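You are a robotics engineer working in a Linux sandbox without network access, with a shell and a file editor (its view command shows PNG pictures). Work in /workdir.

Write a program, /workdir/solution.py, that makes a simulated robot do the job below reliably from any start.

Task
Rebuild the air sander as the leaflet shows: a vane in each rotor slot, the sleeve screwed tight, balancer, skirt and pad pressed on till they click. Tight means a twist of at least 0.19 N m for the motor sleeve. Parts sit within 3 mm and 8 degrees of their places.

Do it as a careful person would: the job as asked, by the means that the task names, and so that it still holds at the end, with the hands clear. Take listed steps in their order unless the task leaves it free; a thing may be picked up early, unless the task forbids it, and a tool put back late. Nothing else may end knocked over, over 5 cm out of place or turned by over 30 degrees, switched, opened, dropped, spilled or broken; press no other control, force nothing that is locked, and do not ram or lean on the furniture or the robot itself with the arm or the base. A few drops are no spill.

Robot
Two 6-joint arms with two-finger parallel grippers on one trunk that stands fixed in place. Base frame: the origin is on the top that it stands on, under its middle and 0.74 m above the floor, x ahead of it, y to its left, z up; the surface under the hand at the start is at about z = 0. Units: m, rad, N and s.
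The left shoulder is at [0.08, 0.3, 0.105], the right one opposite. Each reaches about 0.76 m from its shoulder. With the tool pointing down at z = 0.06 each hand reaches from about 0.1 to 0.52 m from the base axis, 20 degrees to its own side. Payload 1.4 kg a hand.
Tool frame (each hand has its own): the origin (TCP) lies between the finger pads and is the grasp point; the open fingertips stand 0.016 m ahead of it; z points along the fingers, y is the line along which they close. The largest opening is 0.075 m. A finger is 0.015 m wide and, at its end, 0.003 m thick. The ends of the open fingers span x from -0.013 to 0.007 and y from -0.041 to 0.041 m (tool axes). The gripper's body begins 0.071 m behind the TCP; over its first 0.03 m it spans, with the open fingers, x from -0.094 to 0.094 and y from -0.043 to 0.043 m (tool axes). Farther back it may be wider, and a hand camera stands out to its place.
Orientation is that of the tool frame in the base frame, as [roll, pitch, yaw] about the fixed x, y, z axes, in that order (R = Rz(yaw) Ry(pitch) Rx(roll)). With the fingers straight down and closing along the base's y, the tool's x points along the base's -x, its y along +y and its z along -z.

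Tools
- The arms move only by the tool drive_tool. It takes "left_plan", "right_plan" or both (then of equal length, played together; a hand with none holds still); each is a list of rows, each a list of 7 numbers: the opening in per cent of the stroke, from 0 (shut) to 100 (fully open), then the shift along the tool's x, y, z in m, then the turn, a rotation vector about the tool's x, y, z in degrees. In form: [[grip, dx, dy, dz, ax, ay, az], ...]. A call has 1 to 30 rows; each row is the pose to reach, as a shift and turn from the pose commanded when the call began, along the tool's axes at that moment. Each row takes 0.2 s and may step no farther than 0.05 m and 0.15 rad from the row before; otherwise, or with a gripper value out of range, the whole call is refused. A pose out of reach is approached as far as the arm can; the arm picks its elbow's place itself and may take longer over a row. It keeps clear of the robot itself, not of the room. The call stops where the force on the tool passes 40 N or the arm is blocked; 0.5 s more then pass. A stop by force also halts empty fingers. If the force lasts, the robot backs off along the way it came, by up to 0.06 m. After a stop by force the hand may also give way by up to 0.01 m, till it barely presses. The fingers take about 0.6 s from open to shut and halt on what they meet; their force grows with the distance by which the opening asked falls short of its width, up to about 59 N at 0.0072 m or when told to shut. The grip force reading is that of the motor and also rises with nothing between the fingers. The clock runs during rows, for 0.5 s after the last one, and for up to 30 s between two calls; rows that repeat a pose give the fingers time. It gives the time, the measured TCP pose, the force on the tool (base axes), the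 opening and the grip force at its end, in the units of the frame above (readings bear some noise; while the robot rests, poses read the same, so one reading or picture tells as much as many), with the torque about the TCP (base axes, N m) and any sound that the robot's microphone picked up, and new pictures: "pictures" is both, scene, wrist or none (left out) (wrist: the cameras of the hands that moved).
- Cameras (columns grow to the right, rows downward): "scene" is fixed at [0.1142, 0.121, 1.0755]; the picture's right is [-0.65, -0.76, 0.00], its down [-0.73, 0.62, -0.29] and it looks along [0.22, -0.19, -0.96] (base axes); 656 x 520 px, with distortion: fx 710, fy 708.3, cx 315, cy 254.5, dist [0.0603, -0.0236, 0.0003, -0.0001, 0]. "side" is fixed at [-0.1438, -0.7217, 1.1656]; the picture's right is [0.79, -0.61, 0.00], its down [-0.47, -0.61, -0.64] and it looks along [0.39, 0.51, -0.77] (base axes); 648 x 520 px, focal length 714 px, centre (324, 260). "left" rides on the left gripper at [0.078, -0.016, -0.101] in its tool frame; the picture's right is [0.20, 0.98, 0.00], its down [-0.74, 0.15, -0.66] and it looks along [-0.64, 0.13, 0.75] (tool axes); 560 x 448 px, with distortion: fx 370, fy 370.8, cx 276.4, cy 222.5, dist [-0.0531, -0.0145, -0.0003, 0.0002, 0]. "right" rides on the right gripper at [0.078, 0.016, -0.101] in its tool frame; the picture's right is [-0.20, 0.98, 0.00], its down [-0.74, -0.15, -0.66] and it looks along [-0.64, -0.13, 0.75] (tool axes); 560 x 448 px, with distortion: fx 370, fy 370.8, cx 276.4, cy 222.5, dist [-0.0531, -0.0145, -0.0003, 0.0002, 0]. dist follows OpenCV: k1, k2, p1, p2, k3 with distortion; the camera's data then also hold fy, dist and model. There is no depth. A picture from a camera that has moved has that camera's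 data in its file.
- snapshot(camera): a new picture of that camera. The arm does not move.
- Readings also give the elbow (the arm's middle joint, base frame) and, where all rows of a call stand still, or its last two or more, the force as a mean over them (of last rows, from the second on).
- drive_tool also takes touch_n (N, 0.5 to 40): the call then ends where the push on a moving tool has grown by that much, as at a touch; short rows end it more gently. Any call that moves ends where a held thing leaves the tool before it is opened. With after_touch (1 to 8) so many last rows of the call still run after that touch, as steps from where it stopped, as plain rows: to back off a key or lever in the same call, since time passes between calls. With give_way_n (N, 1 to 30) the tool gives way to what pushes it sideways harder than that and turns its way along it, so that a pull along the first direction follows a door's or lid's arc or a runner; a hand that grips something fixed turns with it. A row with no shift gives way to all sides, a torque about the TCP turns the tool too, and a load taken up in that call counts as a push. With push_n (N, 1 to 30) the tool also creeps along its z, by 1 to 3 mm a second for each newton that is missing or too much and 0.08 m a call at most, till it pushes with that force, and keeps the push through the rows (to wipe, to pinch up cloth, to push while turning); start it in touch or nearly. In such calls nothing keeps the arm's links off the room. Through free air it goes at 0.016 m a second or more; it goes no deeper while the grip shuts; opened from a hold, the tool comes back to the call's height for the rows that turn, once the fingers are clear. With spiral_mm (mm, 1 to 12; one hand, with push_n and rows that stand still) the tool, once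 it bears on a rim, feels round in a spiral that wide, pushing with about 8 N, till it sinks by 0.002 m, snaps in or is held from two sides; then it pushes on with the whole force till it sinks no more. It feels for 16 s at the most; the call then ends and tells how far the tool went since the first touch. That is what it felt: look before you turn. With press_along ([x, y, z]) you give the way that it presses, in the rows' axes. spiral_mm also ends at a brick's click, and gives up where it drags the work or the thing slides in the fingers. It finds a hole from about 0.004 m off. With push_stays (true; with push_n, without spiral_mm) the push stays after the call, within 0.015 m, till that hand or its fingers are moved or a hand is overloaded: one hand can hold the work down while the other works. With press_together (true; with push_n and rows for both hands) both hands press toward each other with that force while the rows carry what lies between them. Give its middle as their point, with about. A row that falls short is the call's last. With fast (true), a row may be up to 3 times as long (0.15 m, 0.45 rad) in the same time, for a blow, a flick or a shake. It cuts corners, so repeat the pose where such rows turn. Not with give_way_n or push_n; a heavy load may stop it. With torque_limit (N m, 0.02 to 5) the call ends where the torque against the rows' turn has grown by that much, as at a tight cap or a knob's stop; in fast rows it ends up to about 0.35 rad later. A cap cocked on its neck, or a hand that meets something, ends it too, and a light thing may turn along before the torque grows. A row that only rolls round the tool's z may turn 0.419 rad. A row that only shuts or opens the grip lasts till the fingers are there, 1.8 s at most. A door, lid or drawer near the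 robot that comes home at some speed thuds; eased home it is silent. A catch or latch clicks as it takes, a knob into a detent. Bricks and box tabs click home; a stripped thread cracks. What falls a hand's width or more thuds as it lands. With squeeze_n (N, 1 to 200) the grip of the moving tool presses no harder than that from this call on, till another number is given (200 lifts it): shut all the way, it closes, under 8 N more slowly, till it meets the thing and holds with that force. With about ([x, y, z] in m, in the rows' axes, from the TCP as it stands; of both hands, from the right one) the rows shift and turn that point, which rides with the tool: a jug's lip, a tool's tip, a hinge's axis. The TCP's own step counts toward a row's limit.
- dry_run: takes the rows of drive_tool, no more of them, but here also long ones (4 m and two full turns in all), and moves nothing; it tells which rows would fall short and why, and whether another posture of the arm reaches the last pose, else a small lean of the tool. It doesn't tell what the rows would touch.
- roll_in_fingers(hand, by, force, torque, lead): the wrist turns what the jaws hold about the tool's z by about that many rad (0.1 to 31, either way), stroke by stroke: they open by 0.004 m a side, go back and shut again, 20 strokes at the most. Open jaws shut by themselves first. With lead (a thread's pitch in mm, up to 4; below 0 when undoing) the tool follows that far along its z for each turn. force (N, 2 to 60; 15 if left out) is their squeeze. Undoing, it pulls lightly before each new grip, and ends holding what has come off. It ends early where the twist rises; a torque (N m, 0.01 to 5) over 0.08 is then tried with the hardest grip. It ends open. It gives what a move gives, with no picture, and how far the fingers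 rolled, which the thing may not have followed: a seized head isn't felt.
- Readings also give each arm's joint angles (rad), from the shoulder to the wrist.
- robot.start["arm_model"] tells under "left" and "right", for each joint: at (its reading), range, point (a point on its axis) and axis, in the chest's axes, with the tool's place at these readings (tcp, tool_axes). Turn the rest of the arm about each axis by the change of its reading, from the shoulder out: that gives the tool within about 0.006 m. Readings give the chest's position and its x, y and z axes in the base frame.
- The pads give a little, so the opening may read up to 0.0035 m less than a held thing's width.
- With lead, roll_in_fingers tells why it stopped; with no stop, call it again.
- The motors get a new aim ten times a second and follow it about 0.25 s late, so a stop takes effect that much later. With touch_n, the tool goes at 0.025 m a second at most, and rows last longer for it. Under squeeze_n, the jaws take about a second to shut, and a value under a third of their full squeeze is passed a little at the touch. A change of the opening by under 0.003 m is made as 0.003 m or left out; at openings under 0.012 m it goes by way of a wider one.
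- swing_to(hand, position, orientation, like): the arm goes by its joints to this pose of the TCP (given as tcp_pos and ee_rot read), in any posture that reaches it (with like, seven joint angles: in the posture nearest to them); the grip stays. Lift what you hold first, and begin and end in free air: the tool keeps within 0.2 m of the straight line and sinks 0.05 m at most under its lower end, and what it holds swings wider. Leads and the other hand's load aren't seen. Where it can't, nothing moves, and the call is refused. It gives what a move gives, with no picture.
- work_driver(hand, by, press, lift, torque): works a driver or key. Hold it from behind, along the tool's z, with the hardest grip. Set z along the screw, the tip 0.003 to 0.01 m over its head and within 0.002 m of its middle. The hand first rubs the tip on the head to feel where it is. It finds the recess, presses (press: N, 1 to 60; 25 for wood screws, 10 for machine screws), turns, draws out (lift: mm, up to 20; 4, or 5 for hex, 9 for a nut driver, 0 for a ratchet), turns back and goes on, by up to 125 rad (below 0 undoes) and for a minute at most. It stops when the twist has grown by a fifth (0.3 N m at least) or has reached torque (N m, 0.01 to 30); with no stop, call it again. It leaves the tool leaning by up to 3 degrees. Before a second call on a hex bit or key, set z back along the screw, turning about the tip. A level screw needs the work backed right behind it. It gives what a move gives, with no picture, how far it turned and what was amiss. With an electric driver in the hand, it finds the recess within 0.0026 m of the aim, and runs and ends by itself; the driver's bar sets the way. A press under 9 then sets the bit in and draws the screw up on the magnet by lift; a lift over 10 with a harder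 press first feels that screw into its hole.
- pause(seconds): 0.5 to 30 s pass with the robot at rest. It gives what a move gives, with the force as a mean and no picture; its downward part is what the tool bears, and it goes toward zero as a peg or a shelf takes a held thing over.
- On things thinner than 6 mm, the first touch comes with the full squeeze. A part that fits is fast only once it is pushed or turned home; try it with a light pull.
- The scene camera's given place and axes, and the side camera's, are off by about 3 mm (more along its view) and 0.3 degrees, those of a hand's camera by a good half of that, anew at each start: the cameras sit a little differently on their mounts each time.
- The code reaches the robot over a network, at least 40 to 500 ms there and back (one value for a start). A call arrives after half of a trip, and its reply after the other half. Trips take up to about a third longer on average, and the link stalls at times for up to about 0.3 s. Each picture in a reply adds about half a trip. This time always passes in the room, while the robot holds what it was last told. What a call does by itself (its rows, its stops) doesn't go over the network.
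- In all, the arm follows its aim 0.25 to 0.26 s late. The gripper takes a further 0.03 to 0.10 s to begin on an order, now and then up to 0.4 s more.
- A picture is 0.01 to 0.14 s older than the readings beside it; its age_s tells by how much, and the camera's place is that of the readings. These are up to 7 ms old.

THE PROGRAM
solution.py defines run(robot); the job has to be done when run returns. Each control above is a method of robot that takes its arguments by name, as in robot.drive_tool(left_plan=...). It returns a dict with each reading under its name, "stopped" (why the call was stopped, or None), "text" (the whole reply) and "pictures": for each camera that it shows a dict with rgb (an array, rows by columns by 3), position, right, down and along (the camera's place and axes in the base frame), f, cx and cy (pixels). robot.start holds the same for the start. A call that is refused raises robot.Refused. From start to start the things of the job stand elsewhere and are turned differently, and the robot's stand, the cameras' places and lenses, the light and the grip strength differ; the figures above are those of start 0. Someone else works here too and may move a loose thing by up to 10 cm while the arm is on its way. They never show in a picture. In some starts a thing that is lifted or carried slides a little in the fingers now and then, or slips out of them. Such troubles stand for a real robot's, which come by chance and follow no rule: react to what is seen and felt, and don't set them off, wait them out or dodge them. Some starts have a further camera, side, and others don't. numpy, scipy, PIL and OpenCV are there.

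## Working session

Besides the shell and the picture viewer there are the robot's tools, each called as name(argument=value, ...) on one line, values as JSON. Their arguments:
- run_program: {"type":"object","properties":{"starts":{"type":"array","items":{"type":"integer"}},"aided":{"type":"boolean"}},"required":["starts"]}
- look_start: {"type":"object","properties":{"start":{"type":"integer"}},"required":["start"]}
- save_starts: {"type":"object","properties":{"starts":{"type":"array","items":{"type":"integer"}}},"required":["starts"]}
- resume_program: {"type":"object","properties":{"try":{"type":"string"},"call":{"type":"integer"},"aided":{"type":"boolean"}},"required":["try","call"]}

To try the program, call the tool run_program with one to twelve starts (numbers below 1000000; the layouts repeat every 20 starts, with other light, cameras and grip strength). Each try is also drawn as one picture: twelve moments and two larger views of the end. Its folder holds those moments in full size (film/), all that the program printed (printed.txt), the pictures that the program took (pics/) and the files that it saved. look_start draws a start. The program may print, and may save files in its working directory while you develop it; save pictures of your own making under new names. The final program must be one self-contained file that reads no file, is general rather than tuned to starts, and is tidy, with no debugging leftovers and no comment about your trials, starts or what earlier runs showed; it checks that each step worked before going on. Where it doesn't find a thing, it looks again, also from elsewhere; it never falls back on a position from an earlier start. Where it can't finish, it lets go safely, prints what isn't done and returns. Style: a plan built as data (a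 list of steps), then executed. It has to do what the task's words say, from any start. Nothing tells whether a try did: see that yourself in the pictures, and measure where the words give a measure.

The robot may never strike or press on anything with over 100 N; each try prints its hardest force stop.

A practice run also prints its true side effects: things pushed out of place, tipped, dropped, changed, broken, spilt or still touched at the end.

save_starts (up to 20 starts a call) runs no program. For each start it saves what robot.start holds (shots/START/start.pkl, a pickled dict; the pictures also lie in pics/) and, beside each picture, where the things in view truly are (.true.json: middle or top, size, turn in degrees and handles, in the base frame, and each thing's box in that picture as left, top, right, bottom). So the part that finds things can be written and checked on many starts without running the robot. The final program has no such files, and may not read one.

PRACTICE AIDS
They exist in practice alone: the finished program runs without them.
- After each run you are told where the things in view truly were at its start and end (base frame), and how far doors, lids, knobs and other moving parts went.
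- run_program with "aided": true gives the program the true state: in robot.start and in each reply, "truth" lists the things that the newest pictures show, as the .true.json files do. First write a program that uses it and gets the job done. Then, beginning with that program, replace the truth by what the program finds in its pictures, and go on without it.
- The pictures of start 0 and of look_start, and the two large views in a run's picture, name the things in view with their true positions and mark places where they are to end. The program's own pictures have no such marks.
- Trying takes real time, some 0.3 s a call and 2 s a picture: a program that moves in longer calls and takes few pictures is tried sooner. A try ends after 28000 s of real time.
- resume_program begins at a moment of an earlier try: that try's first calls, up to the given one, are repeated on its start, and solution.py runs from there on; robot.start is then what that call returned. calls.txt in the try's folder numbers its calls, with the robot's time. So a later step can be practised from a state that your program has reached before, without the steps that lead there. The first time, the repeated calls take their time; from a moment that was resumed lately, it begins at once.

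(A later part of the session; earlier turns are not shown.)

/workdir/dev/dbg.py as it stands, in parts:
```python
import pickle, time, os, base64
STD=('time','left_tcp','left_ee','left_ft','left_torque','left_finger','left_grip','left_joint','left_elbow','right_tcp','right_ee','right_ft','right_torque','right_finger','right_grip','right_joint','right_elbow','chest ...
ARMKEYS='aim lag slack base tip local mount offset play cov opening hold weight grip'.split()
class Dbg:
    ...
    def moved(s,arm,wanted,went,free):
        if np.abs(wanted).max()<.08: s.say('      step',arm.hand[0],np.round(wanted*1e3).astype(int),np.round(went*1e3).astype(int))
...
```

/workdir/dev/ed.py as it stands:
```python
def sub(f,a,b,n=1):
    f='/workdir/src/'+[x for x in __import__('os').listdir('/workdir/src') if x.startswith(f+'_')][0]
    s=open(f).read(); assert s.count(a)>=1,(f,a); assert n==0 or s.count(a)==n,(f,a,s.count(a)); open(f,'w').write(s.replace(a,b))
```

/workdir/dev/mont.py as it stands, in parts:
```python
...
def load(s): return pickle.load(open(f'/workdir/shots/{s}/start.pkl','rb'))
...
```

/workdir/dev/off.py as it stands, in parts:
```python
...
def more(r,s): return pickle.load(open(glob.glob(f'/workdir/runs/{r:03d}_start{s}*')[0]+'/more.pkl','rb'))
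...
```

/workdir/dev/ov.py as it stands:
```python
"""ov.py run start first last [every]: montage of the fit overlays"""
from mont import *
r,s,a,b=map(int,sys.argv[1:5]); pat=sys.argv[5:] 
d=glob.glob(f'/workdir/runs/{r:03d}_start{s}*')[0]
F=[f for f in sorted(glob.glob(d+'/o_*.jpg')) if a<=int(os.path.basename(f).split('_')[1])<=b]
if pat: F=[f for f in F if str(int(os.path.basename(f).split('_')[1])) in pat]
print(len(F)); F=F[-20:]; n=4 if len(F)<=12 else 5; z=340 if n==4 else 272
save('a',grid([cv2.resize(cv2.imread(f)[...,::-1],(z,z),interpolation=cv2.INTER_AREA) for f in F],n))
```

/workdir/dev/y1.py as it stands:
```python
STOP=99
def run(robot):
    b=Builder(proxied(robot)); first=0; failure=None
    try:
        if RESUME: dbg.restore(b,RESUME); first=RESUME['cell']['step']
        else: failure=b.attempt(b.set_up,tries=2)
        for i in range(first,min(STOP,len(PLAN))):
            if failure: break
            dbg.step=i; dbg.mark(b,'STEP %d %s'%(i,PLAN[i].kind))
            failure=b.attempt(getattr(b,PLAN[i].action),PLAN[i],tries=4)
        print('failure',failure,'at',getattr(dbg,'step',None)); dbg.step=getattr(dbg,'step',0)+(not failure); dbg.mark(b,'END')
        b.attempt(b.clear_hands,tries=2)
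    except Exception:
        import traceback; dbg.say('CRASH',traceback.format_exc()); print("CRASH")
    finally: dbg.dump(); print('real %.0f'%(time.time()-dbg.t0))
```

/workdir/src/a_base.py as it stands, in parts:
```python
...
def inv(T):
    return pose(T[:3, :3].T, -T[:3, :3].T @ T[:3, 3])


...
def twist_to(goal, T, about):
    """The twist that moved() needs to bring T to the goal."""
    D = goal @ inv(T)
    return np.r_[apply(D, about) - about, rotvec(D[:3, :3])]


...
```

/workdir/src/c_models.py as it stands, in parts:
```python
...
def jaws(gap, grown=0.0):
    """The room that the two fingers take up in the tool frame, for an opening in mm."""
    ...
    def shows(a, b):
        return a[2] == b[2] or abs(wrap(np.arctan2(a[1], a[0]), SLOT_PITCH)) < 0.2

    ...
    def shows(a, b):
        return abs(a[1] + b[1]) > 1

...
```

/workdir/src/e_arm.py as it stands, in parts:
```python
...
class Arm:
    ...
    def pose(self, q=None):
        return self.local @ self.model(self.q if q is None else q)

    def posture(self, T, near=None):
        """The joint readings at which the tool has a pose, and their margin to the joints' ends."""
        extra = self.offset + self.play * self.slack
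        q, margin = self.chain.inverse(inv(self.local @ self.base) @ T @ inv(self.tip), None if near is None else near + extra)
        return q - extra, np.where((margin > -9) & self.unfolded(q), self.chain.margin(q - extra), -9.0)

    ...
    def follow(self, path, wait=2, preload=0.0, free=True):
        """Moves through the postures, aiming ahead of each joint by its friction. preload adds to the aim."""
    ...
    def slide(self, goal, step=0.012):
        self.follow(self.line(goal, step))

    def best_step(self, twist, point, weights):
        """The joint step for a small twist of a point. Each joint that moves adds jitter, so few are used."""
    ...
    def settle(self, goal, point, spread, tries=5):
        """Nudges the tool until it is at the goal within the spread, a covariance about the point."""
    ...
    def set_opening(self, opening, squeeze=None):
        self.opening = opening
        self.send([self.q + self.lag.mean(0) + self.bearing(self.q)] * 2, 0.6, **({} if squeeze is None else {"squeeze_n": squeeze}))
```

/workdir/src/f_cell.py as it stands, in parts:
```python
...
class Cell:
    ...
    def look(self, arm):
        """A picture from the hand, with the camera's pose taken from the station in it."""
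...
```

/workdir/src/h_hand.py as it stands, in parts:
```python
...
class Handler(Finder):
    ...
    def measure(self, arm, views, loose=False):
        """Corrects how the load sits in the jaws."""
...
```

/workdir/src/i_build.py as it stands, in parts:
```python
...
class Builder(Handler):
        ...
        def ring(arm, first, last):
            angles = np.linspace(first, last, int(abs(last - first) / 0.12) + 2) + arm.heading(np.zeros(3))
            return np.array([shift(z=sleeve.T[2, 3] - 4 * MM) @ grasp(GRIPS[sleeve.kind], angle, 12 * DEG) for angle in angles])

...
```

```bash
cd /workdir; sed -i "s/STD=('time',/STD=('time','stops so far',/" dev/dbg.py
cat > dev/lg <<'E'
#!/bin/bash
# lg run start first last [pattern to drop]
d=$(ls -d /workdir/runs/$(printf %03d $1)_start$2 /workdir/runs/$(printf %03d $1)_start$2_* 2>/dev/null | head -1)
awk -F'[][ ]' -v a=${3:-0} -v b=${4:-99999} '$2>=a && $2<=b' $d/log.txt | grep -v "None \['stops so far\|${5-look \|step \|fit }" | sed 's/  */ /g' | cut -c1-170
E
chmod +x dev/lg; dev/lg 21 1 137 149 XXX; dev/lg 21 1 186 195 XXX; dev/lg 21 1 252 600 "look \|step \|fit \|align" | head -70; cd dev; python3 ov.py 21 1 137 192 140 143 146 162 167 173 188 191
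```

```text
[137 194s] look right q=0.79 n=391 d= [ 0.23 0.29 0.39 1.11 -0.55 -0.19]
[137 194s] fit cylinder q=0.60 n=300 at [-0.41 0.44 89.3 ] up [ 1. -0.46] yaw -59.8 d [ 0.37 0.08 0.6 8.06 17.42 -0.01]
[137 194s] sits? cylinder [0.18 0.16 0.6 ] 1.1 False
[137 194s] === mark 137 STEP 3 vane real 450
[137 194s] plan vane left direct lean 33 5.07 0.02 [ 0.13 0.58 1.44 1.07 0.97 -1.42] [0.82 0.16 1.66 0.9 1.91 0.62]
[140 201s] look left q=0.66 n=376 d= [-1.72 0.22 0.23 1.66 2.72 -4.12]
[140 201s] fit vane q=0.67 n=39 at [105.38 143.25 11.51] up [-0.28 -0.04] yaw -88.5 d [ 0.33 0.25 -0.49 0.64 -4.94 25.66]
[140 201s] sight vane 0.59 0 1
[142 203s] look left q=0.68 n=294 d= [-0.71 -0.19 0.27 0.96 1.34 -3.77]
[142 203s] fit vane q=0.71 n=39 at [105.39 143.22 11.59] up [-0.3 -0.04] yaw -88.6 d [ 0.01 -0.03 0.08 -0.06 -0.22 -1.59]
[143 204s] step l [ 0 5 0 0 -5 -7] [ -3 2 -2 1 -2 -11]
[144 206s] step l [ 0 6 0 0 -10 6] [ 0 1 2 -1 -4 2]
[145 207s] step l [ 0 4 0 0 -8 3] [ 0 1 -1 1 -1 0]
[146 208s] step l [ 0 3 0 0 -6 2] [ 0 10 -2 1 -3 0]
[147 209s] step l [ 0 -6 0 0 0 7] [ 0 -4 3 -3 0 13]
[148 210s] ! drive_tool stopped in row 2 (left hand): the force on the tool passed its limit at 40 N (the readings are from after the stop); the commanded pose is now the
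[149 211s] FAILED the left arm was stopped: stopped in row 2 (left hand): the force on the tool passed its limit at 40 N (the readings are from after the stop); the comma
[149 211s] === mark 149 failed real 479
[186 254s] look right q=0.79 n=501 d= [ 0.03 0.03 -0.04 -0.4 -0.45 -0.33]
[186 254s] fit vane q=0.58 n=47 at [-11.52 1.4 113.78] up [-0.65 -1.21] yaw -8.8 d [-0.05 0.01 0.08 -0.47 -0.71 -0.2 ]
[186 254s] fit rotor q=0.69 n=193 at [-0.39 0.41 80.71] up [-0.47 -0.12] yaw 30.3 d [ 0.03 0.05 0. -0.5 0.03 -0.59]
[186 254s] align [ -0.07 0.03 0.43 -21.36 10.71 54.22]
[187 254s] look left q=0.77 n=353 d= [ 0.18 0.08 0.13 1.2 -0.47 2.32]
[188 254s] look right q=0.78 n=502 d= [ 0.08 0.01 0.08 -0.16 -0.52 -0.31]
[188 254s] fit vane q=0.57 n=47 at [-11.51 1.46 113.73] up [-0.68 -1.17] yaw -8.8 d [ 0. 0. -0.03 -0.4 -0.69 -0.01]
[188 254s] fit rotor q=0.69 n=192 at [-0.35 0.47 80.7 ] up [-0.47 -0.14] yaw 30.2 d [ 0.04 0.05 -0.01 0.34 0.04 -1.76]
[188 254s] align [ -0.03 0.05 0.47 -20.8 11.4 52.85]
[189 260s] step l [ 0 32 0 0 0 0] [ 0 28 0 -1 1 0]
[189 260s] sunk -0.11 [-1.01 25.36 -3.7 0.02 -3.2 0.2 ]
[190 260s] look left q=0.76 n=358 d= [ 0.52 0.29 -0.07 0.39 -0.43 2.15]
[191 260s] look right q=0.77 n=499 d= [-1.56 1.22 -0.46 -0.77 1.32 5.16]
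[191 260s] fit vane q=0.53 n=2 at [-11.48 1.3 103.78] up [ 0.31 -2.39] yaw -8.8 d [-0.1 0.12 0. 0.08 0.09 -0.08]
[191 260s] fit vane q=0.57 n=2 at [-11.77 1.32 103.78] up [ 0.34 -2.39] yaw -8.8 d [-0.38 0.14 0. 0.17 0.71 -0.06]
[191 260s] FAILED the vane is not to be seen in the jaws
[191 260s] === mark 191 failed real 617
[192 260s] look left q=0.77 n=358 d= [ 0.49 0.28 -0.03 0.36 -0.46 2.17]
[192 260s] fit vane q=0.63 n=1 at [-11.52 1.28 103.75] up [ 0.32 -2.39] yaw -8.8 d [-0.13 0.1 0. 0.09 0.25 -0.1 ]
[195 265s] plan vane left direct lean 33 5.22 0.02 [ 0.04 0.58 1.43 1.14 0.97 -1.53] [0.82 0.16 1.66 0.9 1.91 0.62]
[261 330s] sunk 6.46 [-2.8 35.95 -1.09 1.71 -2.64 0.59]
[263 330s] seen [ 0.38 -0.56 7.08 10.56 6.68 -15.16]
[263 330s] BLOCKED vane
[267 335s] sunk 6.49 [-1.78 32.71 3.84 -7.45 -4.69 -2.36]
[269 335s] seen [ 0.12 -0.69 7.07 7.6 7.87 9.79]
[269 335s] BLOCKED vane
[293 352s] sunk 7.18 [ 1.73 35. 0.11 -1.79 -0.9 0.61]
[295 352s] seen [ 0.27 -0.35 7.14 23.77 9.21 -42.97]
[295 352s] BLOCKED vane
[302 359s] sunk 6.48 [-1.04 29.32 2.08 -2.19 -3.81 0.2 ]
[304 359s] seen [ 0.48 0.26 6.01 13. 6.75 -15.29]
[304 359s] BLOCKED vane
[320 373s] sunk 7.16 [-1.15 39.19 -0.18 -0.89 -1.76 2.3 ]
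[322 373s] seen [-0.15 -0.67 7.24 2.3 15.46 23.06]
[322 373s] BLOCKED vane
[322 373s] FAILED the vane would not go in
[322 373s] === mark 322 failed real 1049
[327 381s] === mark 327 vane above real 1079
[374 416s] sunk 7.24 [-4.09 43.3 5.59 6.57 -5.27 1. ]
[376 416s] seen [ 0.71 -0.36 6.59 -29.41 4.36 11.26]
[376 416s] BLOCKED vane
[401 437s] sunk 6.84 [-4.37 34.77 3.36 3.63 -5.54 -1.77]
[403 437s] seen [ 0.81 -0.18 6.12 -12.32 9.33 26.22]
[403 437s] BLOCKED vane
[428 459s] sunk 5.63 [-3.14 39.28 5.53 -1.95 -3.38 -0.81]
[430 459s] seen [ -0.42 1.97 5.53 -12.22 -47.94 31.62]
[430 459s] BLOCKED vane
[455 481s] sunk 6.5 [-1.97 36.02 5.1 4.24 -3.28 2.36]
[457 481s] seen [ 0.86 -0.3 5.33 -0.82 1.76 0.12]
[457 481s] BLOCKED vane
[479 500s] sunk 5.81 [-4.44 34.85 1.93 4.2 -4.7 0.35]
[481 500s] seen [ 1.03 -0.43 4.84 9.01 18.21 15.71]
[481 500s] BLOCKED vane
[504 519s] sunk 6.18 [-4.69 36.37 2.64 2.61 -5.43 -4.72]
[506 519s] seen [ 0.47 0.06 5.05 -5.99 12.8 47.94]
[506 519s] BLOCKED vane
[516 528s] sunk 6.81 [-2.78 35.37 4.74 1.19 -3.12 0.53]
[518 528s] seen [ 1.14 -1.21 7.54 -2.59 20.7 -2.58]
[518 528s] BLOCKED vane
[518 528s] FAILED the vane would not go in
[518 528s] === mark 518 failed real 1842
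[518 528s] === mark 518 END real 1842
18
```

View /workdir/v/a.png

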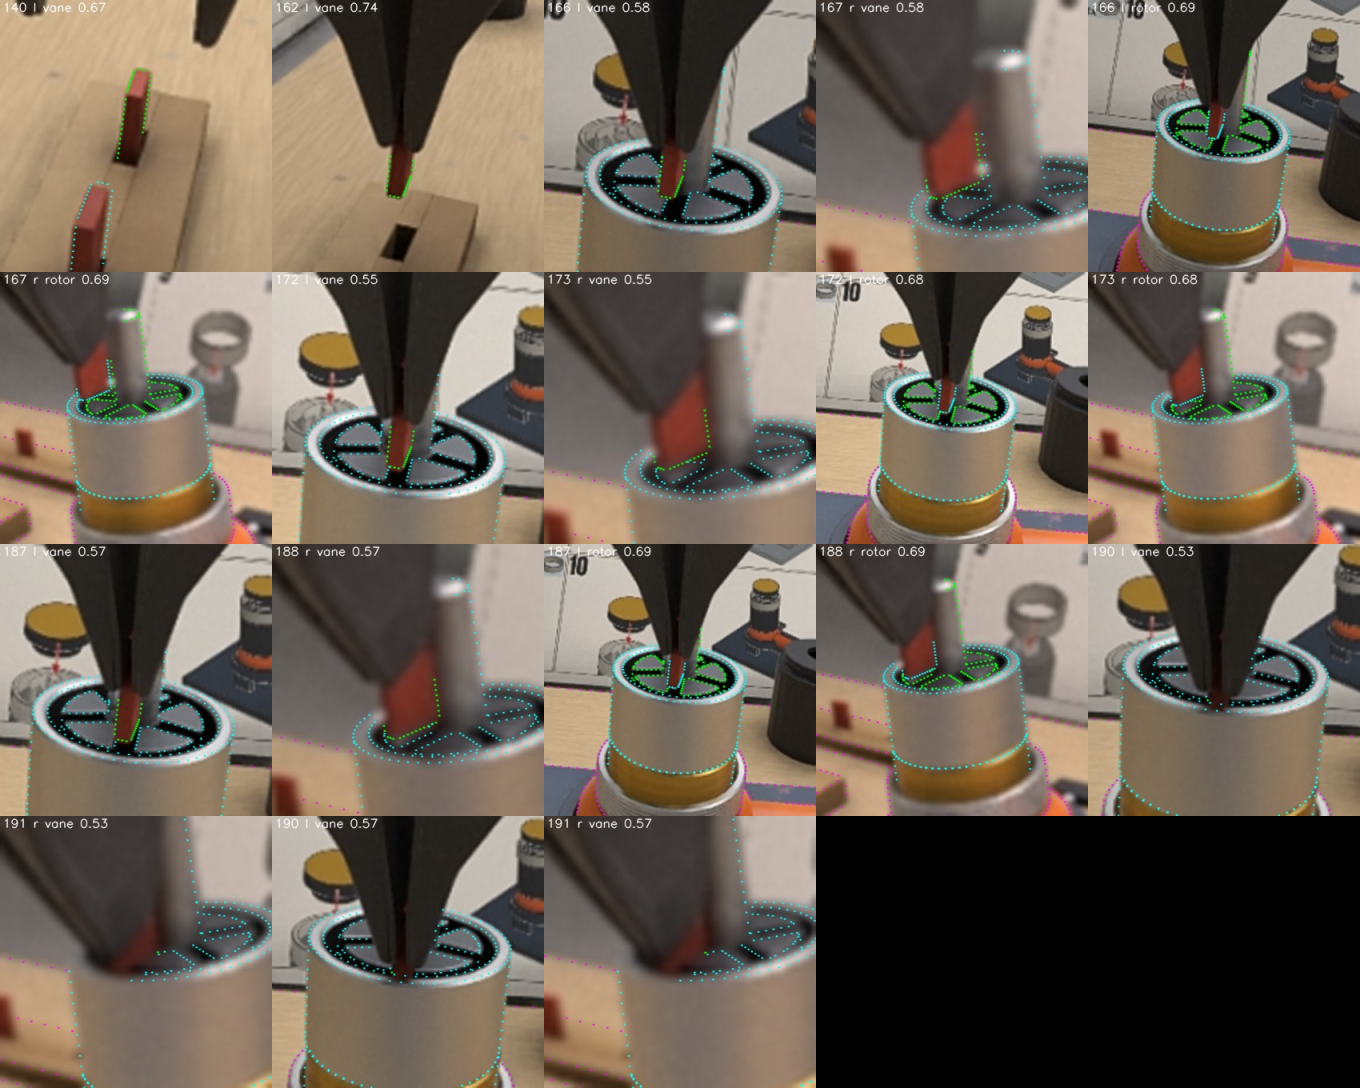

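```bash
cd /workdir/dev; cat > fc.py <<'E'
import pickle,glob,sys,numpy as np
np.set_printoptions(precision=1,suppress=True,linewidth=200)
r,s,a,b=map(int,sys.argv[1:5])
M=pickle.load(open(glob.glob(f'/workdir/runs/{r:03d}_start{s}/more.pkl')[0],'rb'))
for n,name,k,x in M['calls']:
    if a<=n<=b:
        h='left' if 'left_plan' in k or k.get('hand')=='left' else 'right'
        print(n,name[:5],h[0],len(k.get(h+'_plan',[])),np.array(x[h+'_tcp_pos'])*1e3,'F',np.array(x[h+'_ft_force']),'T',np.array(x[h+'_torque'])*10,'gap %.1f grip %.0f'%(x[h+'_finger_gap']*1e3,x[h+'_grip_force']),x.get('heard',''))
E
python3 fc.py 21 1 138 162;python3 fc.py 21 1 197 208; ./lg 21 1 155 161 XXX; ./lg 21 1 198 206 XXX; grep "^14[0-9] " ../runs/021_start1/calls.txt | cut -c1-250; ls ../runs/021_start1/pics | sed -n 70,90p
```

```text
138 drive l 2 [354.6  48.7 141.7] F [ 3.6 -3.2  3.3] T [0.7 0.5 0.1] gap 20.9 grip 0 
139 drive l 20 [466.5 213.7  71.3] F [1.7 0.  2.2] T [ 0.6 -0.3  0.6] gap 20.9 grip 0 
141 drive l 6 [466.2 187.8  39.8] F [-2.9  0.3  1.5] T [-0.8  0.1 -0.5] gap 20.9 grip 0 
143 drive l 3 [467.2 188.5  39.7] F [-6.3  0.2  0.6] T [ 0.9 -0.3  0.9] gap 20.9 grip 0 
144 drive l 3 [466.7 188.   39.1] F [-2.7  0.   0.9] T [ 1.  -0.4 -0.2] gap 20.9 grip 0 
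145 drive l 3 [466.6 187.7  39.1] F [-3.4 -1.2  1. ] T [ 0.7 -0.5 -0.8] gap 20.9 grip 0 
146 drive l 3 [466.1 187.2  35.7] F [-5.2  0.1  0.3] T [ 1.2 -0.6 -0.4] gap 20.9 grip 0 
147 drive l 3 [465.5 187.3  36.5] F [ 1.3 -0.4 -1.9] T [ 0.8 -0.8 -0.6] gap 20.9 grip 0 
148 drive l 2 [466.6 187.3  44.5] F [-1.5  0.2  0.1] T [ 0.  -0.1 -0.4] gap 2.6 grip 4 
149 swing l 0 [466.6 187.5  44.6] F [ 0.2  0.1 -0.2] T [ 0.1 -0.1 -0.2] gap 2.6 grip 5 
150 drive l 2 [466.6 187.1  44.6] F [-3.4  0.4 -0.9] T [ 0.  -0.5 -0.3] gap 12.5 grip 0 
151 drive l 6 [466.4 187.9  82. ] F [7.  0.7 0. ] T [ 0.4 -0.5  0.2] gap 12.5 grip 0 
152 drive r 2 [270.9 -69.8 195. ] F [-0.8 -1.1 -0.8] T [ 0.4 -0.4  0.6] gap 75.0 grip 0 
153 drive l 2 [466.4 187.8  81.7] F [4.4 0.  0.6] T [0.1 0.5 0. ] gap 20.7 grip 0 
154 drive l 4 [464.5 209.   70.3] F [-9.9 -1.5 -2.8] T [-0.8 -0.1  0.3] gap 20.7 grip 0 
156 drive l 6 [467.4 188.1  40. ] F [0.4 0.5 3.3] T [-0.3  0.8 -0.7] gap 20.7 grip 0 
158 drive l 3 [467.3 187.7  36.7] F [5.1 0.2 1.4] T [1.  1.4 0.2] gap 20.7 grip 0 
159 drive l 3 [467.  186.6  37.3] F [-0.4  1.1 -1. ] T [ 1.  -0.7 -0.2] gap 20.7 grip 0 
160 drive l 2 [466.3 186.5  37.5] F [0.  0.2 0.1] T [-0.1 -0.5 -0.3] gap 1.8 grip 53 
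161 drive l 4 [467.6 187.7  55.9] F [-0.5 -0.1 -4. ] T [ 0.  -0.7  0.5] gap 1.8 grip 53 
197 drive l 28 [465.3 247.3  70.7] F [ 2.1 -0.3  2.3] T [ 0.8 -0.2  0. ] gap 20.9 grip 0 
199 drive l 6 [468.3 225.6  40.9] F [8.6 1.9 1. ] T [-0.6  0.4 -0.2] gap 20.9 grip 0 
201 drive l 3 [467.9 225.1  37.6] F [5.  1.2 3. ] T [ 0.9  1.1 -0.2] gap 20.9 grip 0 
202 drive l 3 [467.1 225.2  37.9] F [-2.4 -0.5 -2.7] T [ 0.9 -0.6  0.5] gap 20.9 grip 0 
203 drive l 3 [466.9 223.8  38.4] F [-1.4  0.2 -1.3] T [ 1.1 -0.7 -0.7] gap 20.9 grip 0 
204 drive l 3 [465.7 224.3  38.3] F [-3.3  0.  -1.8] T [ 0.1 -0.1  0.7] gap 20.9 grip 0 
205 drive l 3 [468.3 224.5  40.3] F [-2.3 -0.3 -1.2] T [0.  1.2 0.5] gap 20.9 grip 0 
206 drive l 2 [467.1 224.1  40.1] F [-1.6  0.4 -0.6] T [-0.2  0.5  0.3] gap 1.8 grip 53 
207 drive l 4 [466.8 223.9  57.5] F [ 0.7  0.5 -4.5] T [-0.2 -0.7  0. ] gap 1.8 grip 53 
[155 217s] look left q=0.65 n=363 d= [-0.1 0.49 0.05 0.66 0.22 -0.84]
[155 217s] fit vane q=0.68 n=39 at [105.93 143.34 11.42] up [-0.37 -0.05] yaw -86.9 d [ 0.52 0.11 -0.17 0.07 -1.27 30.33]
[155 217s] sight vane 0.6 0 1
[157 220s] look left q=0.68 n=299 d= [-0.84 -0.15 0.11 0.67 1.55 -3.7 ]
[157 220s] fit vane q=0.67 n=39 at [105.87 143.28 11.49] up [-0.35 -0.06] yaw -86.7 d [-0.06 -0.07 0.07 0.1 0.29 2.48]
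[158 221s] step l [ 0 0 12 -10 -8 -3] [ 0 -3 20 -24 -3 1]
[159 222s] step l [ 0 0 0 4 -8 0] [ -2 2 -3 5 -12 -3]
[160 223s] shut vane 1.8 52.8
[161 225s] step l [ 0 -15 -58 73 0 0] [ -3 -10 -59 70 0 -2]
[198 272s] look left q=0.66 n=402 d= [-0.69 0.07 0.48 0.04 0.95 0.19]
[198 272s] fit vane q=0.67 n=39 at [105.28 181.26 11.47] up [-0.14 -0.02] yaw -88.6 d [ 0.26 0.26 -0.53 0.28 -2.51 24.95]
[198 272s] sight vane 0.59 0 1
[200 274s] look left q=0.69 n=346 d= [-0.71 -0.23 0.45 0.76 -1.1 -2.78]
[200 274s] fit vane q=0.67 n=39 at [105.33 181.22 11.53] up [-0.18 -0. ] yaw -88.4 d [ 0.04 -0.05 0.06 -0.26 -0.57 2.23]
[201 276s] step l [ 0 0 10 -6 -8 0] [ -2 -1 17 -18 -9 3]
[202 277s] step l [ 0 0 -4 11 -6 -5] [ 0 2 -4 8 1 -2]
[203 278s] step l [ 0 0 0 0 -7 4] [ 0 1 -1 0 -9 9]
[204 280s] step l [ 0 0 0 4 0 -14] [ -1 0 1 8 0 -17]
[205 281s] step l [ 0 0 -3 0 0 -3] [ 0 -1 -7 -1 1 -2]
[206 282s] shut vane 1.8 53.4
140 200.7 s snapshot
141 202.7 s drive_tool
142 202.8 s snapshot
143 204.2 s drive_tool
144 205.5 s drive_tool
145 206.7 s drive_tool
146 207.9 s drive_tool
147 209.1 s drive_tool
148 210.2 s drive_tool
149 211.1 s swing_to
080_left.png
089_left.json
089_left.png
093_left.json
093_left.png
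094_right.json
094_right.png
096_left.json
096_left.png
097_right.json
097_right.png
099_left.json
099_left.png
100_right.json
100_right.png
103_left.json
103_left.png
104_right.json
104_right.png
106_left.json
106_left.png
```

```bash
cd /workdir/dev; python3 - <<'E'
from ed import sub
sub('h','''        """Corrects how the load sits in the jaws."""''','''        """Corrects how the load sits in the jaws, unless too little of it shows."""''')
sub('h',"""            if fit.quality > (0.33 if wide else 0.45) and fit.count >= 15:
                arm.hold = inv(tool) @ fit.T
                return fit
""","""            if fit.count < 12:
                return
            if fit.quality > (0.33 if wide else 0.45):
                arm.hold = inv(tool) @ fit.T
                return
""")
sub('i',"""        try:
            return arm.load.kind != "vane" or self.measure(arm, [self.look(arm)], loose=True)
        except Lost:
            return False
""","""        try:
            if arm.load.kind == "vane":
                self.measure(arm, [self.look(arm)], loose=True)
        except Lost:
            return False
        return True
""")
sub('h',"""        arm.set_opening(0.0)
""","""        arm.set_opening(0.0, 6)
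        arm.set_opening(0.0, 200)
""")
sub('e',"""within the spread, a covariance about the point.\"\"\"""","""within the spread, a covariance about the point. Tells whether it moved.\"\"\"""")
sub('e',"""        for _ in range(tries):
            twist = twist_to(goal, self.pose(), point)
            step = self.best_step(twist, point, weights)
            if np.linalg.norm(weights @ twist) < 1 or not step.any():
                break
            self.follow([self.q + step])
""","""        for count in range(tries):
            twist = twist_to(goal, self.pose(), point)
            step = self.best_step(twist, point, weights)
            if np.linalg.norm(weights @ twist) < 1 or not step.any():
                return count > 0
            self.follow([self.q + step])
        return True
""")
sub('i',"""            if off @ np.linalg.solve(spread, off) < 2.0 or not looks_left:
                return goal
            arm.settle(aim @ inv(arm.hold), aim[:3, 3], spread * 0.6, 1)
""","""            if off @ np.linalg.solve(spread, off) < 2.0 or not looks_left or not arm.settle(aim @ inv(arm.hold), aim[:3, 3], spread * 0.6, 1):
                return goal
""")
E
cd ..; sed -i 's/tries=4/tries=2/' dev/y1.py; dev/mk y1.py 21 1 137
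```

```text
(no output)
```

resume_program(try="021_start1", call=137, aided=true)

```text
start 1: the program ran to its end; ended at 878 s after 433 calls; force stops 0; side effects: none; picture: runs/022_start1/film.png
truly, at the start (base frame, m): rear end plate middle [0.225, 0.096, 0.021], turned -57.0 degrees; rotor middle [0.335, 0.165, 0.04], turned -39.0 degrees; motor cylinder middle [0.381, 0.374, 0.023], turned -139.0 degrees; vane middle [0.465, 0.33, 0.022], turned -90.0 degrees; vane middle [0.465, 0.292, 0.022], turned -90.0 degrees; vane middle [0.465, 0.254, 0.022], turned -90.0 degrees; vane middle [0.465, 0.216, 0.022], turned -90.0 degrees; vane middle [0.465, 0.178, 0.022], turned -90.0 degrees; front end plate middle [0.238, 0.019, 0.018], turned 4.0 degrees; motor sleeve middle [0.488, -0.05, 0.039], turned -179.0 degrees; balancer middle [0.314, -0.279, 0.022], turned 177.0 degrees; dust skirt middle [0.379, -0.307, 0.021], turned 94.0 degrees; sanding pad middle [0.454, -0.298, 0.023], turned -19.0 degrees; sander work board middle [0.365, 0.03, 0.012], turned -90.0 degrees; clamped sander body middle [0.36, 0.023, 0.046], turned -90.0 degrees; leaflet middle [0.643, 0.022, 0.133], turned -88.0 degrees
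truly, at the end (base frame, m): rear end plate middle [0.36, 0.036, 0.083], turned -57.0 degrees; rotor middle [0.36, 0.035, 0.109], turned 88.0 degrees; motor cylinder middle [0.361, 0.036, 0.1], turned 161.0 degrees; vane middle [0.35, 0.039, 0.101], turned 160.0 degrees; vane middle [0.36, 0.047, 0.101], turned -88.0 degrees; vane middle [0.372, 0.039, 0.101], turned -159.0 degrees; vane middle [0.353, 0.027, 0.101], turned 57.0 degrees; vane middle [0.367, 0.026, 0.101], turned 129.0 degrees; front end plate middle [0.36, 0.035, 0.117], turned -1.0 degrees; motor sleeve middle [0.36, 0.035, 0.098], turned -164.0 degrees; balancer middle [0.314, -0.279, 0.022], turned 177.0 degrees; dust skirt middle [0.379, -0.307, 0.021], turned 94.0 degrees; sanding pad middle [0.454, -0.298, 0.023], turned -19.0 degrees; clamped sander body middle [0.36, 0.023, 0.046], turned -90.0 degrees; sander work board middle [0.365, 0.03, 0.012], turned -90.0 degrees
failure the left arm cannot reach there at 10
real 1875
```

```bash
cd /workdir/dev; ./lg 22 1 0 9999 "look \|step \|fit \|align\|sight\|shut\|hold" | cut -c1-150
```

```text
[137 0s] === mark 137 STEP 3 vane real 247
[137 0s] plan vane left direct lean 33 5.07 0.02 [ 0.13 0.58 1.44 1.07 0.97 -1.42] [0.82 0.16 1.66 0.9 1.91 0.62]
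[154 239s] === mark 154 vane above real 333
[163 247s] sunk 0.12 [ 0.13 21.65 -4.59 0.29 0.77 -1.04]
[165 247s] seen [ 0.31 -0.08 0.18 23.13 16.56 -25.05]
[169 251s] vane sits? 2 [(np.float64(0.5), np.float64(1.0)), (np.float64(0.5), np.float64(1.1)), (np.float64(0.45), np.float64(1.2))]
[169 251s] === mark 169 STEP 4 vane real 376
[169 251s] plan vane left direct lean 33 5.37 0.02 [ 0.05 0.58 1.43 1.13 0.97 -1.53] [ 0.58 0.17 1.65 0.91 1.16 -0.69]
[189 282s] === mark 189 vane above real 426
[207 296s] sunk -1.27 [-0.64 19.15 -2.85 -0.67 -1.33 1.98]
[209 296s] seen [ 0.31 -0.47 -1.27 11.92 34.18 -2.69]
[213 300s] vane sits? 1 [(np.float64(0.47), np.float64(0.5)), (np.float64(0.45), np.float64(0.5)), (np.float64(0.39), np.float64(0.6))]
[213 300s] === mark 213 STEP 5 vane real 503
[230 330s] plan vane left direct lean 33 5.26 0.02 [-0.05 0.6 1.4 1.21 0.97 -1.64] [ 0.66 0.08 1.77 0.75 1.44 -0.17]
[244 354s] === mark 244 vane above real 621
[262 369s] sunk 0.14 [-0.59 18.29 -2.14 -2.21 -1.1 0.12]
[264 369s] seen [ 0.03 -0.25 0.4 24.03 9.93 -29.98]
[268 372s] vane sits? 3 [(np.float64(0.51), np.float64(0.8)), (np.float64(0.49), np.float64(0.9)), (np.float64(0.44), np.float64(0.9))]
[268 372s] === mark 268 STEP 6 vane real 689
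[268 372s] plan vane left direct lean 33 7.52 0.02 [-0.14 0.64 1.35 1.28 0.98 -1.75] [0.87 0.37 1.37 1.27 2.09 1.23]
[286 414s] === mark 286 vane above real 753
[307 431s] sunk 0.61 [-1.72 21.76 -3.97 0.64 -1.46 2.23]
[309 431s] seen [ -0.37 -0.28 0.64 37.82 20.52 -39.74]
[313 434s] vane sits? 4 [(np.float64(0.45), np.float64(-0.6)), (np.float64(0.4), np.float64(-0.3)), (np.float64(0.27), np.float64(3.9))]
[313 434s] === mark 313 STEP 7 vane real 814
[327 455s] plan vane left direct lean 33 5.45 0.02 [0.07 0.61 1.39 1.23 2.12 1.64] [0.77 0.1 1.74 0.79 1.76 0.33]
[344 490s] === mark 344 vane above real 941
[356 501s] sunk -0.42 [-0.33 23.8 -2.66 -1.18 0.17 -2.64]
[358 501s] seen [ 0.11 -0.35 -0.19 15.63 13.4 -8.85]
[362 504s] vane sits? 0 [(np.float64(0.46), np.float64(0.8)), (np.float64(0.46), np.float64(1.0)), (np.float64(0.39), np.float64(1.2))]
[362 504s] === mark 362 STEP 8 front plate real 990
[362 504s] sits? front plate [122.64 16.28 98.95] 1.6 False
[362 504s] plan front plate left direct lean 22 3.43 0.02 [ 0.97 0.14 2.04 0.63 1.5 -0.08] [ 0.69 0.32 1.43 1.04 1.51 -0.1 ]
[366 515s] plan front plate left direct lean 22 3.61 0.02 [ 1.06 0.34 1.79 0.66 1.54 -0. ] [ 0.7 0.32 1.43 1.04 1.51 -0.1 ]
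[369 519s] plan front plate right direct lean 22 3.62 0.02 [0.88 0.01 2.2 0.57 1.58 0.11] [0.82 0.52 1.15 1.11 1.56 0.05]
[386 553s] === mark 386 front plate above real 1066
[413 574s] sunk 19.45 [-1.48 21.18 0.2 -1.02 -1.35 0.72]
[414 576s] sunk more 1.41 [ 3.36 -24.46 21.97 -23.05 -0.2 11.42]
[416 576s] seen [ -0.17 0.16 0.89 -15.55 13.51 -14.95]
[420 580s] sits? front plate [0.16 0.29 0.41] 0.51 False
[420 580s] === mark 420 STEP 9 sleeve real 1152
[420 580s] sits? sleeve [128.11 85.2 63.97] 0.67 False
[420 580s] plan sleeve left direct lean 30 4.19 0.02 [ 0.63 0.93 0.78 0.99 1.33 -0.39] [ 0.69 0.19 1.68 0.79 1.5 -0.1 ]
[442 616s] === mark 442 sleeve above real 1211
[454 626s] sunk -0.04 [ 2.28 19.77 -7.73 -6.6 0.7 -1.7 ]
[456 626s] seen [ 0.06 -0.12 0.06 -2.01 -3.38 -18.54]
[460 630s] sits? sleeve [0.02 0.11 0.02] 0.24 False
[460 630s] === mark 460 STEP 10 sleeve real 1260
[470 648s] stroke 8 75.76 0.26 idle 17.6 twist -0.0 [0.12, -0.21, 0.13] 54.6 8.3
[471 652s] stroke 8 75.76 0.26 idle 17.6 twist 0.01 [0.03, -0.08, 0.11] 54.6 8.5
[477 665s] stroke 8 75.13 0.26 idle 14.31 twist 0.08 [0.05, -0.1, 0.12] 53.9 10.7
[478 669s] stroke 8 75.13 0.26 idle 14.31 twist 0.0 [0.01, -0.14, 0.15] 53.9 10.5
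[484 681s] stroke 8 74.59 0.24 idle 14.11 twist 0.05 [0.19, -0.14, 0.14] 54.6 11.0
[485 685s] stroke 8 74.59 0.24 idle 14.11 twist 0.05 [0.04, -0.07, 0.11] 54.6 11.5
[491 698s] stroke 8 74.1 0.22 idle 15.87 twist 0.02 [0.24, -0.01, 0.14] 53.9 7.1
[492 702s] stroke 8 74.1 0.22 idle 15.87 twist 0.06 [0.06, 0.0, 0.14] 53.9 7.3
[498 714s] stroke 8 73.49 0.13 idle 11.46 twist 0.08 [0.06, -0.13, 0.12] 54.6 8.5
[499 718s] stroke 8 73.49 0.13 idle 11.46 twist 0.04 [0.05, -0.06, 0.1] 54.6 8.3
[505 731s] stroke 8 72.95 0.11 idle 14.46 twist 0.07 [0.15, -0.25, 0.15] 54.6 11.4
[506 735s] stroke 8 72.95 0.11 idle 14.46 twist 0.01 [0.03, -0.19, 0.15] 54.6 10.5
[512 748s] stroke 8 72.49 0.11 idle 14.94 twist 0.08 [0.05, -0.08, 0.12] 53.9 10.9
[513 751s] stroke 8 72.49 0.11 idle 14.94 twist 0.06 [0.05, -0.11, 0.12] 53.9 10.5
[519 764s] stroke 8 71.98 0.16 idle 15.45 twist 0.01 [0.19, -0.03, 0.11] 54.6 8.6
[520 768s] stroke 8 71.98 0.16 idle 15.45 twist 0.03 [0.13, -0.03, 0.14] 54.6 8.5
[526 781s] stroke 8 71.47 0.19 idle 17.01 twist -0.01 [0.09, -0.12, 0.12] 53.9 7.7
[527 785s] stroke 8 71.47 0.19 idle 17.01 twist -0.02 [0.06, -0.15, 0.1] 53.9 7.4
[533 797s] stroke 8 70.94 0.15 idle 12.13 twist 0.04 [0.21, 0.03, 0.07] 54.6 8.5
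[534 801s] stroke 8 70.94 0.15 idle 12.13 twist 0.24 [0.04, -0.13, 0.3] 54.8 8.8
[540 814s] stroke 16 70.5 0.1 idle 15.5 twist 0.17 [0.12, -0.14, 0.28] 53.9 13.9
[541 818s] stroke 16 70.5 0.1 idle 15.5 twist 0.49 [-0.01, -0.17, 0.64] 54.1 16.0
[542 819s] FAILED the left arm cannot reach there
[542 819s] === mark 542 failed real 1744
[555 842s] stroke 8 70.69 0.18 idle 12.96 twist 0.13 [0.06, -0.08, 0.2] 53.9 5.5
[556 846s] stroke 8 70.69 0.18 idle 12.96 twist 0.19 [0.04, -0.08, 0.27] 53.9 5.5
[563 861s] stroke 16 70.75 0.16 idle 10.8 twist 0.19 [0.15, -0.03, 0.29] 53.7 13.4
[564 865s] stroke 16 70.75 0.16 idle 10.8 twist 0.42 [-0.01, -0.24, 0.5] 53.7 13.8
[565 866s] FAILED the left arm cannot reach there
[565 866s] === mark 565 failed real 1861
[565 866s] === mark 565 END real 1861
[565 866s] FAILED there is no free way for the left arm
[565 866s] === mark 565 failed real 1862
```

```bash
cd /workdir/dev; ./lg 22 1 362 372 "look \|step "; python3 - <<'E'
from ed import sub
sub('i',"""            if twist > 0.32 and low:
                arm.slide(""","""            if twist > 0.32 and low:
                arm.follow(arm.posture(ring(arm, angle, 0))[0])
                arm.slide(""")
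E
cd ..;  dev/mk y1.py 22 1 542
```

```text
[362 504s] fit rotor q=0.67 n=216 at [ 0.66 0.41 80.59] up [-0.27 -0.08] yaw 160.5 d [ 0.09 0.1 -0.04 -0.6 0.21 6.36]
[362 504s] fit vane q=0.54 n=31 at [-10.71 4.42 91.36] up [-0.19 0.2 ] yaw 160.5 d [-0.89 0.41 0.77 -3.41 -3.38 0.4 ]
[362 504s] fit vane q=0.56 n=31 at [-11.01 4.53 91.58] up [ 0.46 -0.19] yaw 160.6 d [-1.07 0.45 -5.01 3.35 7.99 1. ]
[362 504s] fit vane q=0.52 n=32 at [-11.03 4.51 91.78] up [ 1.09 -0.48] yaw 160.6 d [ -0.99 0.38 -10.81 8.38 18.97 1.41]
[362 504s] vane sits? 0 [(np.float64(0.46), np.float64(0.8)), (np.float64(0.46), np.float64(1.0)), (np.float64(0.39), np.float64(1.2))]
[362 504s] === mark 362 STEP 8 front plate real 990
[362 504s] sits? front plate [122.64 16.28 98.95] 1.6 False
[362 504s] plan front plate left direct lean 22 3.43 0.02 [ 0.97 0.14 2.04 0.63 1.5 -0.08] [ 0.69 0.32 1.43 1.04 1.51 -0.1 ]
[366 515s] fit front plate q=0.92 n=73 at [-113.29 -83.42 12. ] up [ 0.18 -0.2 ] yaw 0.0 d [ 8.87 -67.4 -0.05 -13.83 -18.77 -0.99]
[366 515s] sight front plate 0.85 2 4
[366 515s] plan front plate left direct lean 22 3.61 0.02 [ 1.06 0.34 1.79 0.66 1.54 -0. ] [ 0.7 0.32 1.43 1.04 1.51 -0.1 ]
[369 519s] fit front plate q=0.88 n=81 at [-111.51 -95.11 10.88] up [ 0.11 -0.27] yaw -0.0 d [ 1.77 -11.7 -1.12 1.24 -1.26 -1.88]
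[369 519s] sight front plate 0.82 2 6
[369 519s] plan front plate right direct lean 22 3.62 0.02 [0.88 0.01 2.2 0.57 1.58 0.11] [0.82 0.52 1.15 1.11 1.56 0.05]
```

resume_program(try="022_start1", call=542, aided=true)

```text
start 1: the program ran to its end; ended at 1013 s after 145 calls; force stops 0; side effects: none; picture: runs/023_start1/film.png
truly, at the start (base frame, m): rear end plate middle [0.225, 0.096, 0.021], turned -57.0 degrees; rotor middle [0.335, 0.165, 0.04], turned -39.0 degrees; motor cylinder middle [0.381, 0.374, 0.023], turned -139.0 degrees; vane middle [0.465, 0.33, 0.022], turned -90.0 degrees; vane middle [0.465, 0.292, 0.022], turned -90.0 degrees; vane middle [0.465, 0.254, 0.022], turned -90.0 degrees; vane middle [0.465, 0.216, 0.022], turned -90.0 degrees; vane middle [0.465, 0.178, 0.022], turned -90.0 degrees; front end plate middle [0.238, 0.019, 0.018], turned 4.0 degrees; motor sleeve middle [0.488, -0.05, 0.039], turned -179.0 degrees; balancer middle [0.314, -0.279, 0.022], turned 177.0 degrees; dust skirt middle [0.379, -0.307, 0.021], turned 94.0 degrees; sanding pad middle [0.454, -0.298, 0.023], turned -19.0 degrees; sander work board middle [0.365, 0.03, 0.012], turned -90.0 degrees; clamped sander body middle [0.36, 0.023, 0.046], turned -90.0 degrees; leaflet middle [0.643, 0.022, 0.133], turned -88.0 degrees
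truly, at the end (base frame, m): rear end plate middle [0.36, 0.035, 0.083], turned -56.0 degrees; rotor middle [0.36, 0.035, 0.109], turned -97.0 degrees; motor cylinder middle [0.36, 0.035, 0.1], turned 159.0 degrees; vane middle [0.37, 0.028, 0.114], turned -13.0 degrees; vane middle [0.356, 0.021, 0.113], turned 78.0 degrees; vane middle [0.348, 0.033, 0.101], turned 12.0 degrees; vane middle [0.367, 0.044, 0.101], turned -130.0 degrees; front end plate middle [0.436, 0.122, 0.024], turned -30.0 degrees; motor sleeve middle [0.36, 0.035, 0.098], turned -164.0 degrees; balancer middle [0.36, 0.038, 0.137], turned -89.0 degrees; dust skirt middle [0.36, 0.035, 0.128], turned 141.0 degrees; sanding pad middle [0.36, 0.034, 0.15], turned 24.0 degrees; clamped sander body middle [0.36, 0.023, 0.046], turned -90.0 degrees; sander work board middle [0.365, 0.03, 0.012], turned -90.0 degrees
failure None at 13
real 1891
```

```bash
cd /workdir/dev; ./lg 23 1 0 9999 "look \|step \|fit \|align\|sight\|shut\|hold" | cut -c1-150; head -3 ../runs/022_start1/calls.txt; tail -2 ../runs/022_start1/calls.txt; grep -n "^13[6-9] \|^54[0-4] " ../runs/02[123]_start1/calls.txt
```

```text
[542 0s] === mark 542 STEP 10 sleeve real 1417
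[552 839s] stroke 8 70.72 0.17 idle 12.38 twist 0.13 [0.1, -0.09, 0.2] 53.9 5.5
[553 843s] stroke 8 70.72 0.17 idle 12.38 twist 0.24 [0.03, -0.12, 0.29] 53.9 5.4
[560 857s] stroke 16 70.73 0.17 idle 10.67 twist 0.29 [0.11, -0.13, 0.36] 53.9 13.6
[561 861s] stroke 16 70.73 0.17 idle 10.67 twist 0.38 [-0.09, -0.13, 0.5] 53.7 15.5
[565 868s] === mark 565 STEP 11 balancer real 1540
[565 868s] sits? balancer [ 48.93 315.83 116.24] 3.45 False
[565 868s] plan balancer right direct lean 30 4.24 0.02 [ 0.19 -0.2 2.36 0.67 1.87 0.68] [ 0.79 0.38 1.27 1. 1.41 -0.21]
[581 900s] === mark 581 balancer above real 1601
[593 909s] sunk 7.87 [-1.38 27.93 -6.56 0.84 -2.58 -3.26]
[595 909s] seen [ 0.05 0.61 8.59 -12.17 9.51 5.57]
[596 910s] press 4 0.12 [4.2, 3.2, 11.6]
[597 912s] press 8 -1.0 [3.9, 3.1, 13.9]
[598 912s] ! drive_tool None ['heard: snap']
[598 912s] press 12 -2.55 [2.3, 0.4, 16.7]
[603 916s] sits? balancer [0.27 0.27 0.14] 1.14 True
[603 916s] === mark 603 STEP 12 skirt real 1666
[603 916s] sits? skirt [ 19.93 342.91 108.17] 0.44 False
[603 916s] plan skirt right direct lean 30 4.15 0.02 [-0.04 -0.03 2.28 0.39 1.53 -0.01] [0.82 0.37 1.36 0.91 1.56 0.05]
[620 941s] === mark 620 skirt above real 1708
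[635 953s] sunk 5.59 [-2.82 29.28 -0.72 -1.85 -2.72 -2.95]
[637 953s] seen [ 0.22 0.13 5.93 -34.95 -9.81 44.79]
[638 955s] press 4 1.22 [1.6, -0.4, 8.8]
[639 956s] press 8 -0.18 [4.3, 3.4, 13.8]
[640 957s] press 12 -1.39 [2.2, 1.7, 17.3]
[641 958s] press 16 -2.63 [1.7, 1.2, 18.5]
[642 959s] ! drive_tool None ['heard: snap']
[642 959s] press 20 -5.89 [1.5, -0.6, 20.7]
[647 963s] sits? skirt [0.15 0.05 0.01] 0.13 True
[647 963s] === mark 647 STEP 13 pad real 1784
[647 963s] sits? pad [ 96.09 331.81 127.78] 0.4 False
[647 963s] plan pad right direct lean 30 4.35 0.02 [-0. 0.23 1.97 0.44 1.55 0.01] [0.82 0.38 1.25 1.01 1.56 0.05]
[661 986s] === mark 661 pad above real 1825
[673 996s] sunk 1.47 [-0.51 25.31 -0.5 -2.48 -2.77 -1.5 ]
[675 996s] seen [ 0.5 0.62 1.98 -7.63 33.13 -36.78]
[676 997s] press 4 0.4 [-1.7, -2.3, 6.4]
[677 998s] press 8 -0.33 [-2.7, -4.2, 9.8]
[678 999s] press 12 -1.77 [-4.2, -5.4, 10.8]
[679 1000s] ! drive_tool None ['heard: snap']
[679 1000s] press 16 -2.98 [-1.7, -2.5, 17.4]
[684 1004s] sits? pad [0.04 0.94 0.16] 0.81 True
[684 1004s] === mark 684 END real 1884
1 1.5 s swing_to
2 2.8 s swing_to
3 2.8 s snapshot
569 876.5 s drive_tool
570 877.7 s drive_tool
../runs/021_start1/calls.txt:136:136 194.1 s snapshot
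../runs/021_start1/calls.txt:137:137 194.4 s snapshot
../runs/021_start1/calls.txt:138:138 195.7 s drive_tool
../runs/021_start1/calls.txt:139:139 200.6 s drive_tool
../runs/022_start1/calls.txt:136:136 194.1 s snapshot
../runs/022_start1/calls.txt:137:137 194.4 s snapshot
../runs/022_start1/calls.txt:138:138 195.6 s drive_tool
../runs/022_start1/calls.txt:139:139 200.3 s drive_tool
../runs/022_start1/calls.txt:540:540 814.5 s drive_tool
../runs/022_start1/calls.txt:541:541 818.3 s drive_tool
../runs/022_start1/calls.txt:542:542 819.3 s drive_tool
../runs/022_start1/calls.txt:543:543 820.3 s drive_tool
../runs/022_start1/calls.txt:544:544 822.1 s drive_tool
../runs/023_start1/calls.txt:136:136 194.1 s snapshot
../runs/023_start1/calls.txt:137:137 194.4 s snapshot
../runs/023_start1/calls.txt:138:138 195.6 s drive_tool
../runs/023_start1/calls.txt:139:139 200.3 s drive_tool
../runs/023_start1/calls.txt:540:540 815.1 s drive_tool
../runs/023_start1/calls.txt:541:541 818.9 s drive_tool
../runs/023_start1/calls.txt:542:542 819.9 s drive_tool
../runs/023_start1/calls.txt:543:543 821.1 s drive_tool
../runs/023_start1/calls.txt:544:544 822.1 s drive_tool
```

View /workdir/runs/023_start1/film.png

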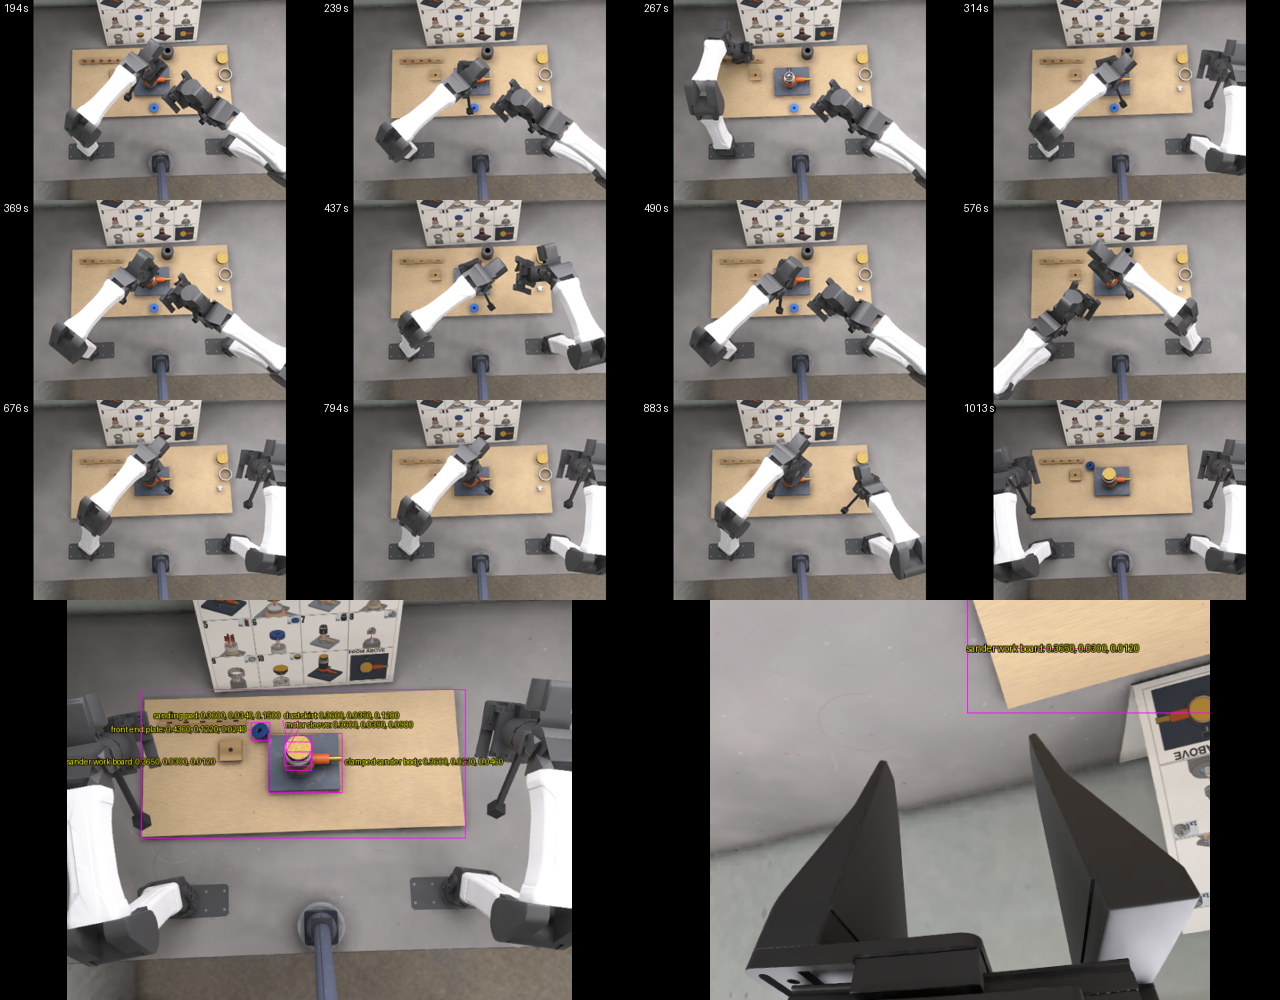

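```bash
cd /workdir; sed -i 's/PLAN\[i\],tries=2/PLAN[i],tries=3/' dev/y1.py; dev/mk y1.py; rm -rf runs/00* runs/01[0-7]*
```

```text
(no output)
```

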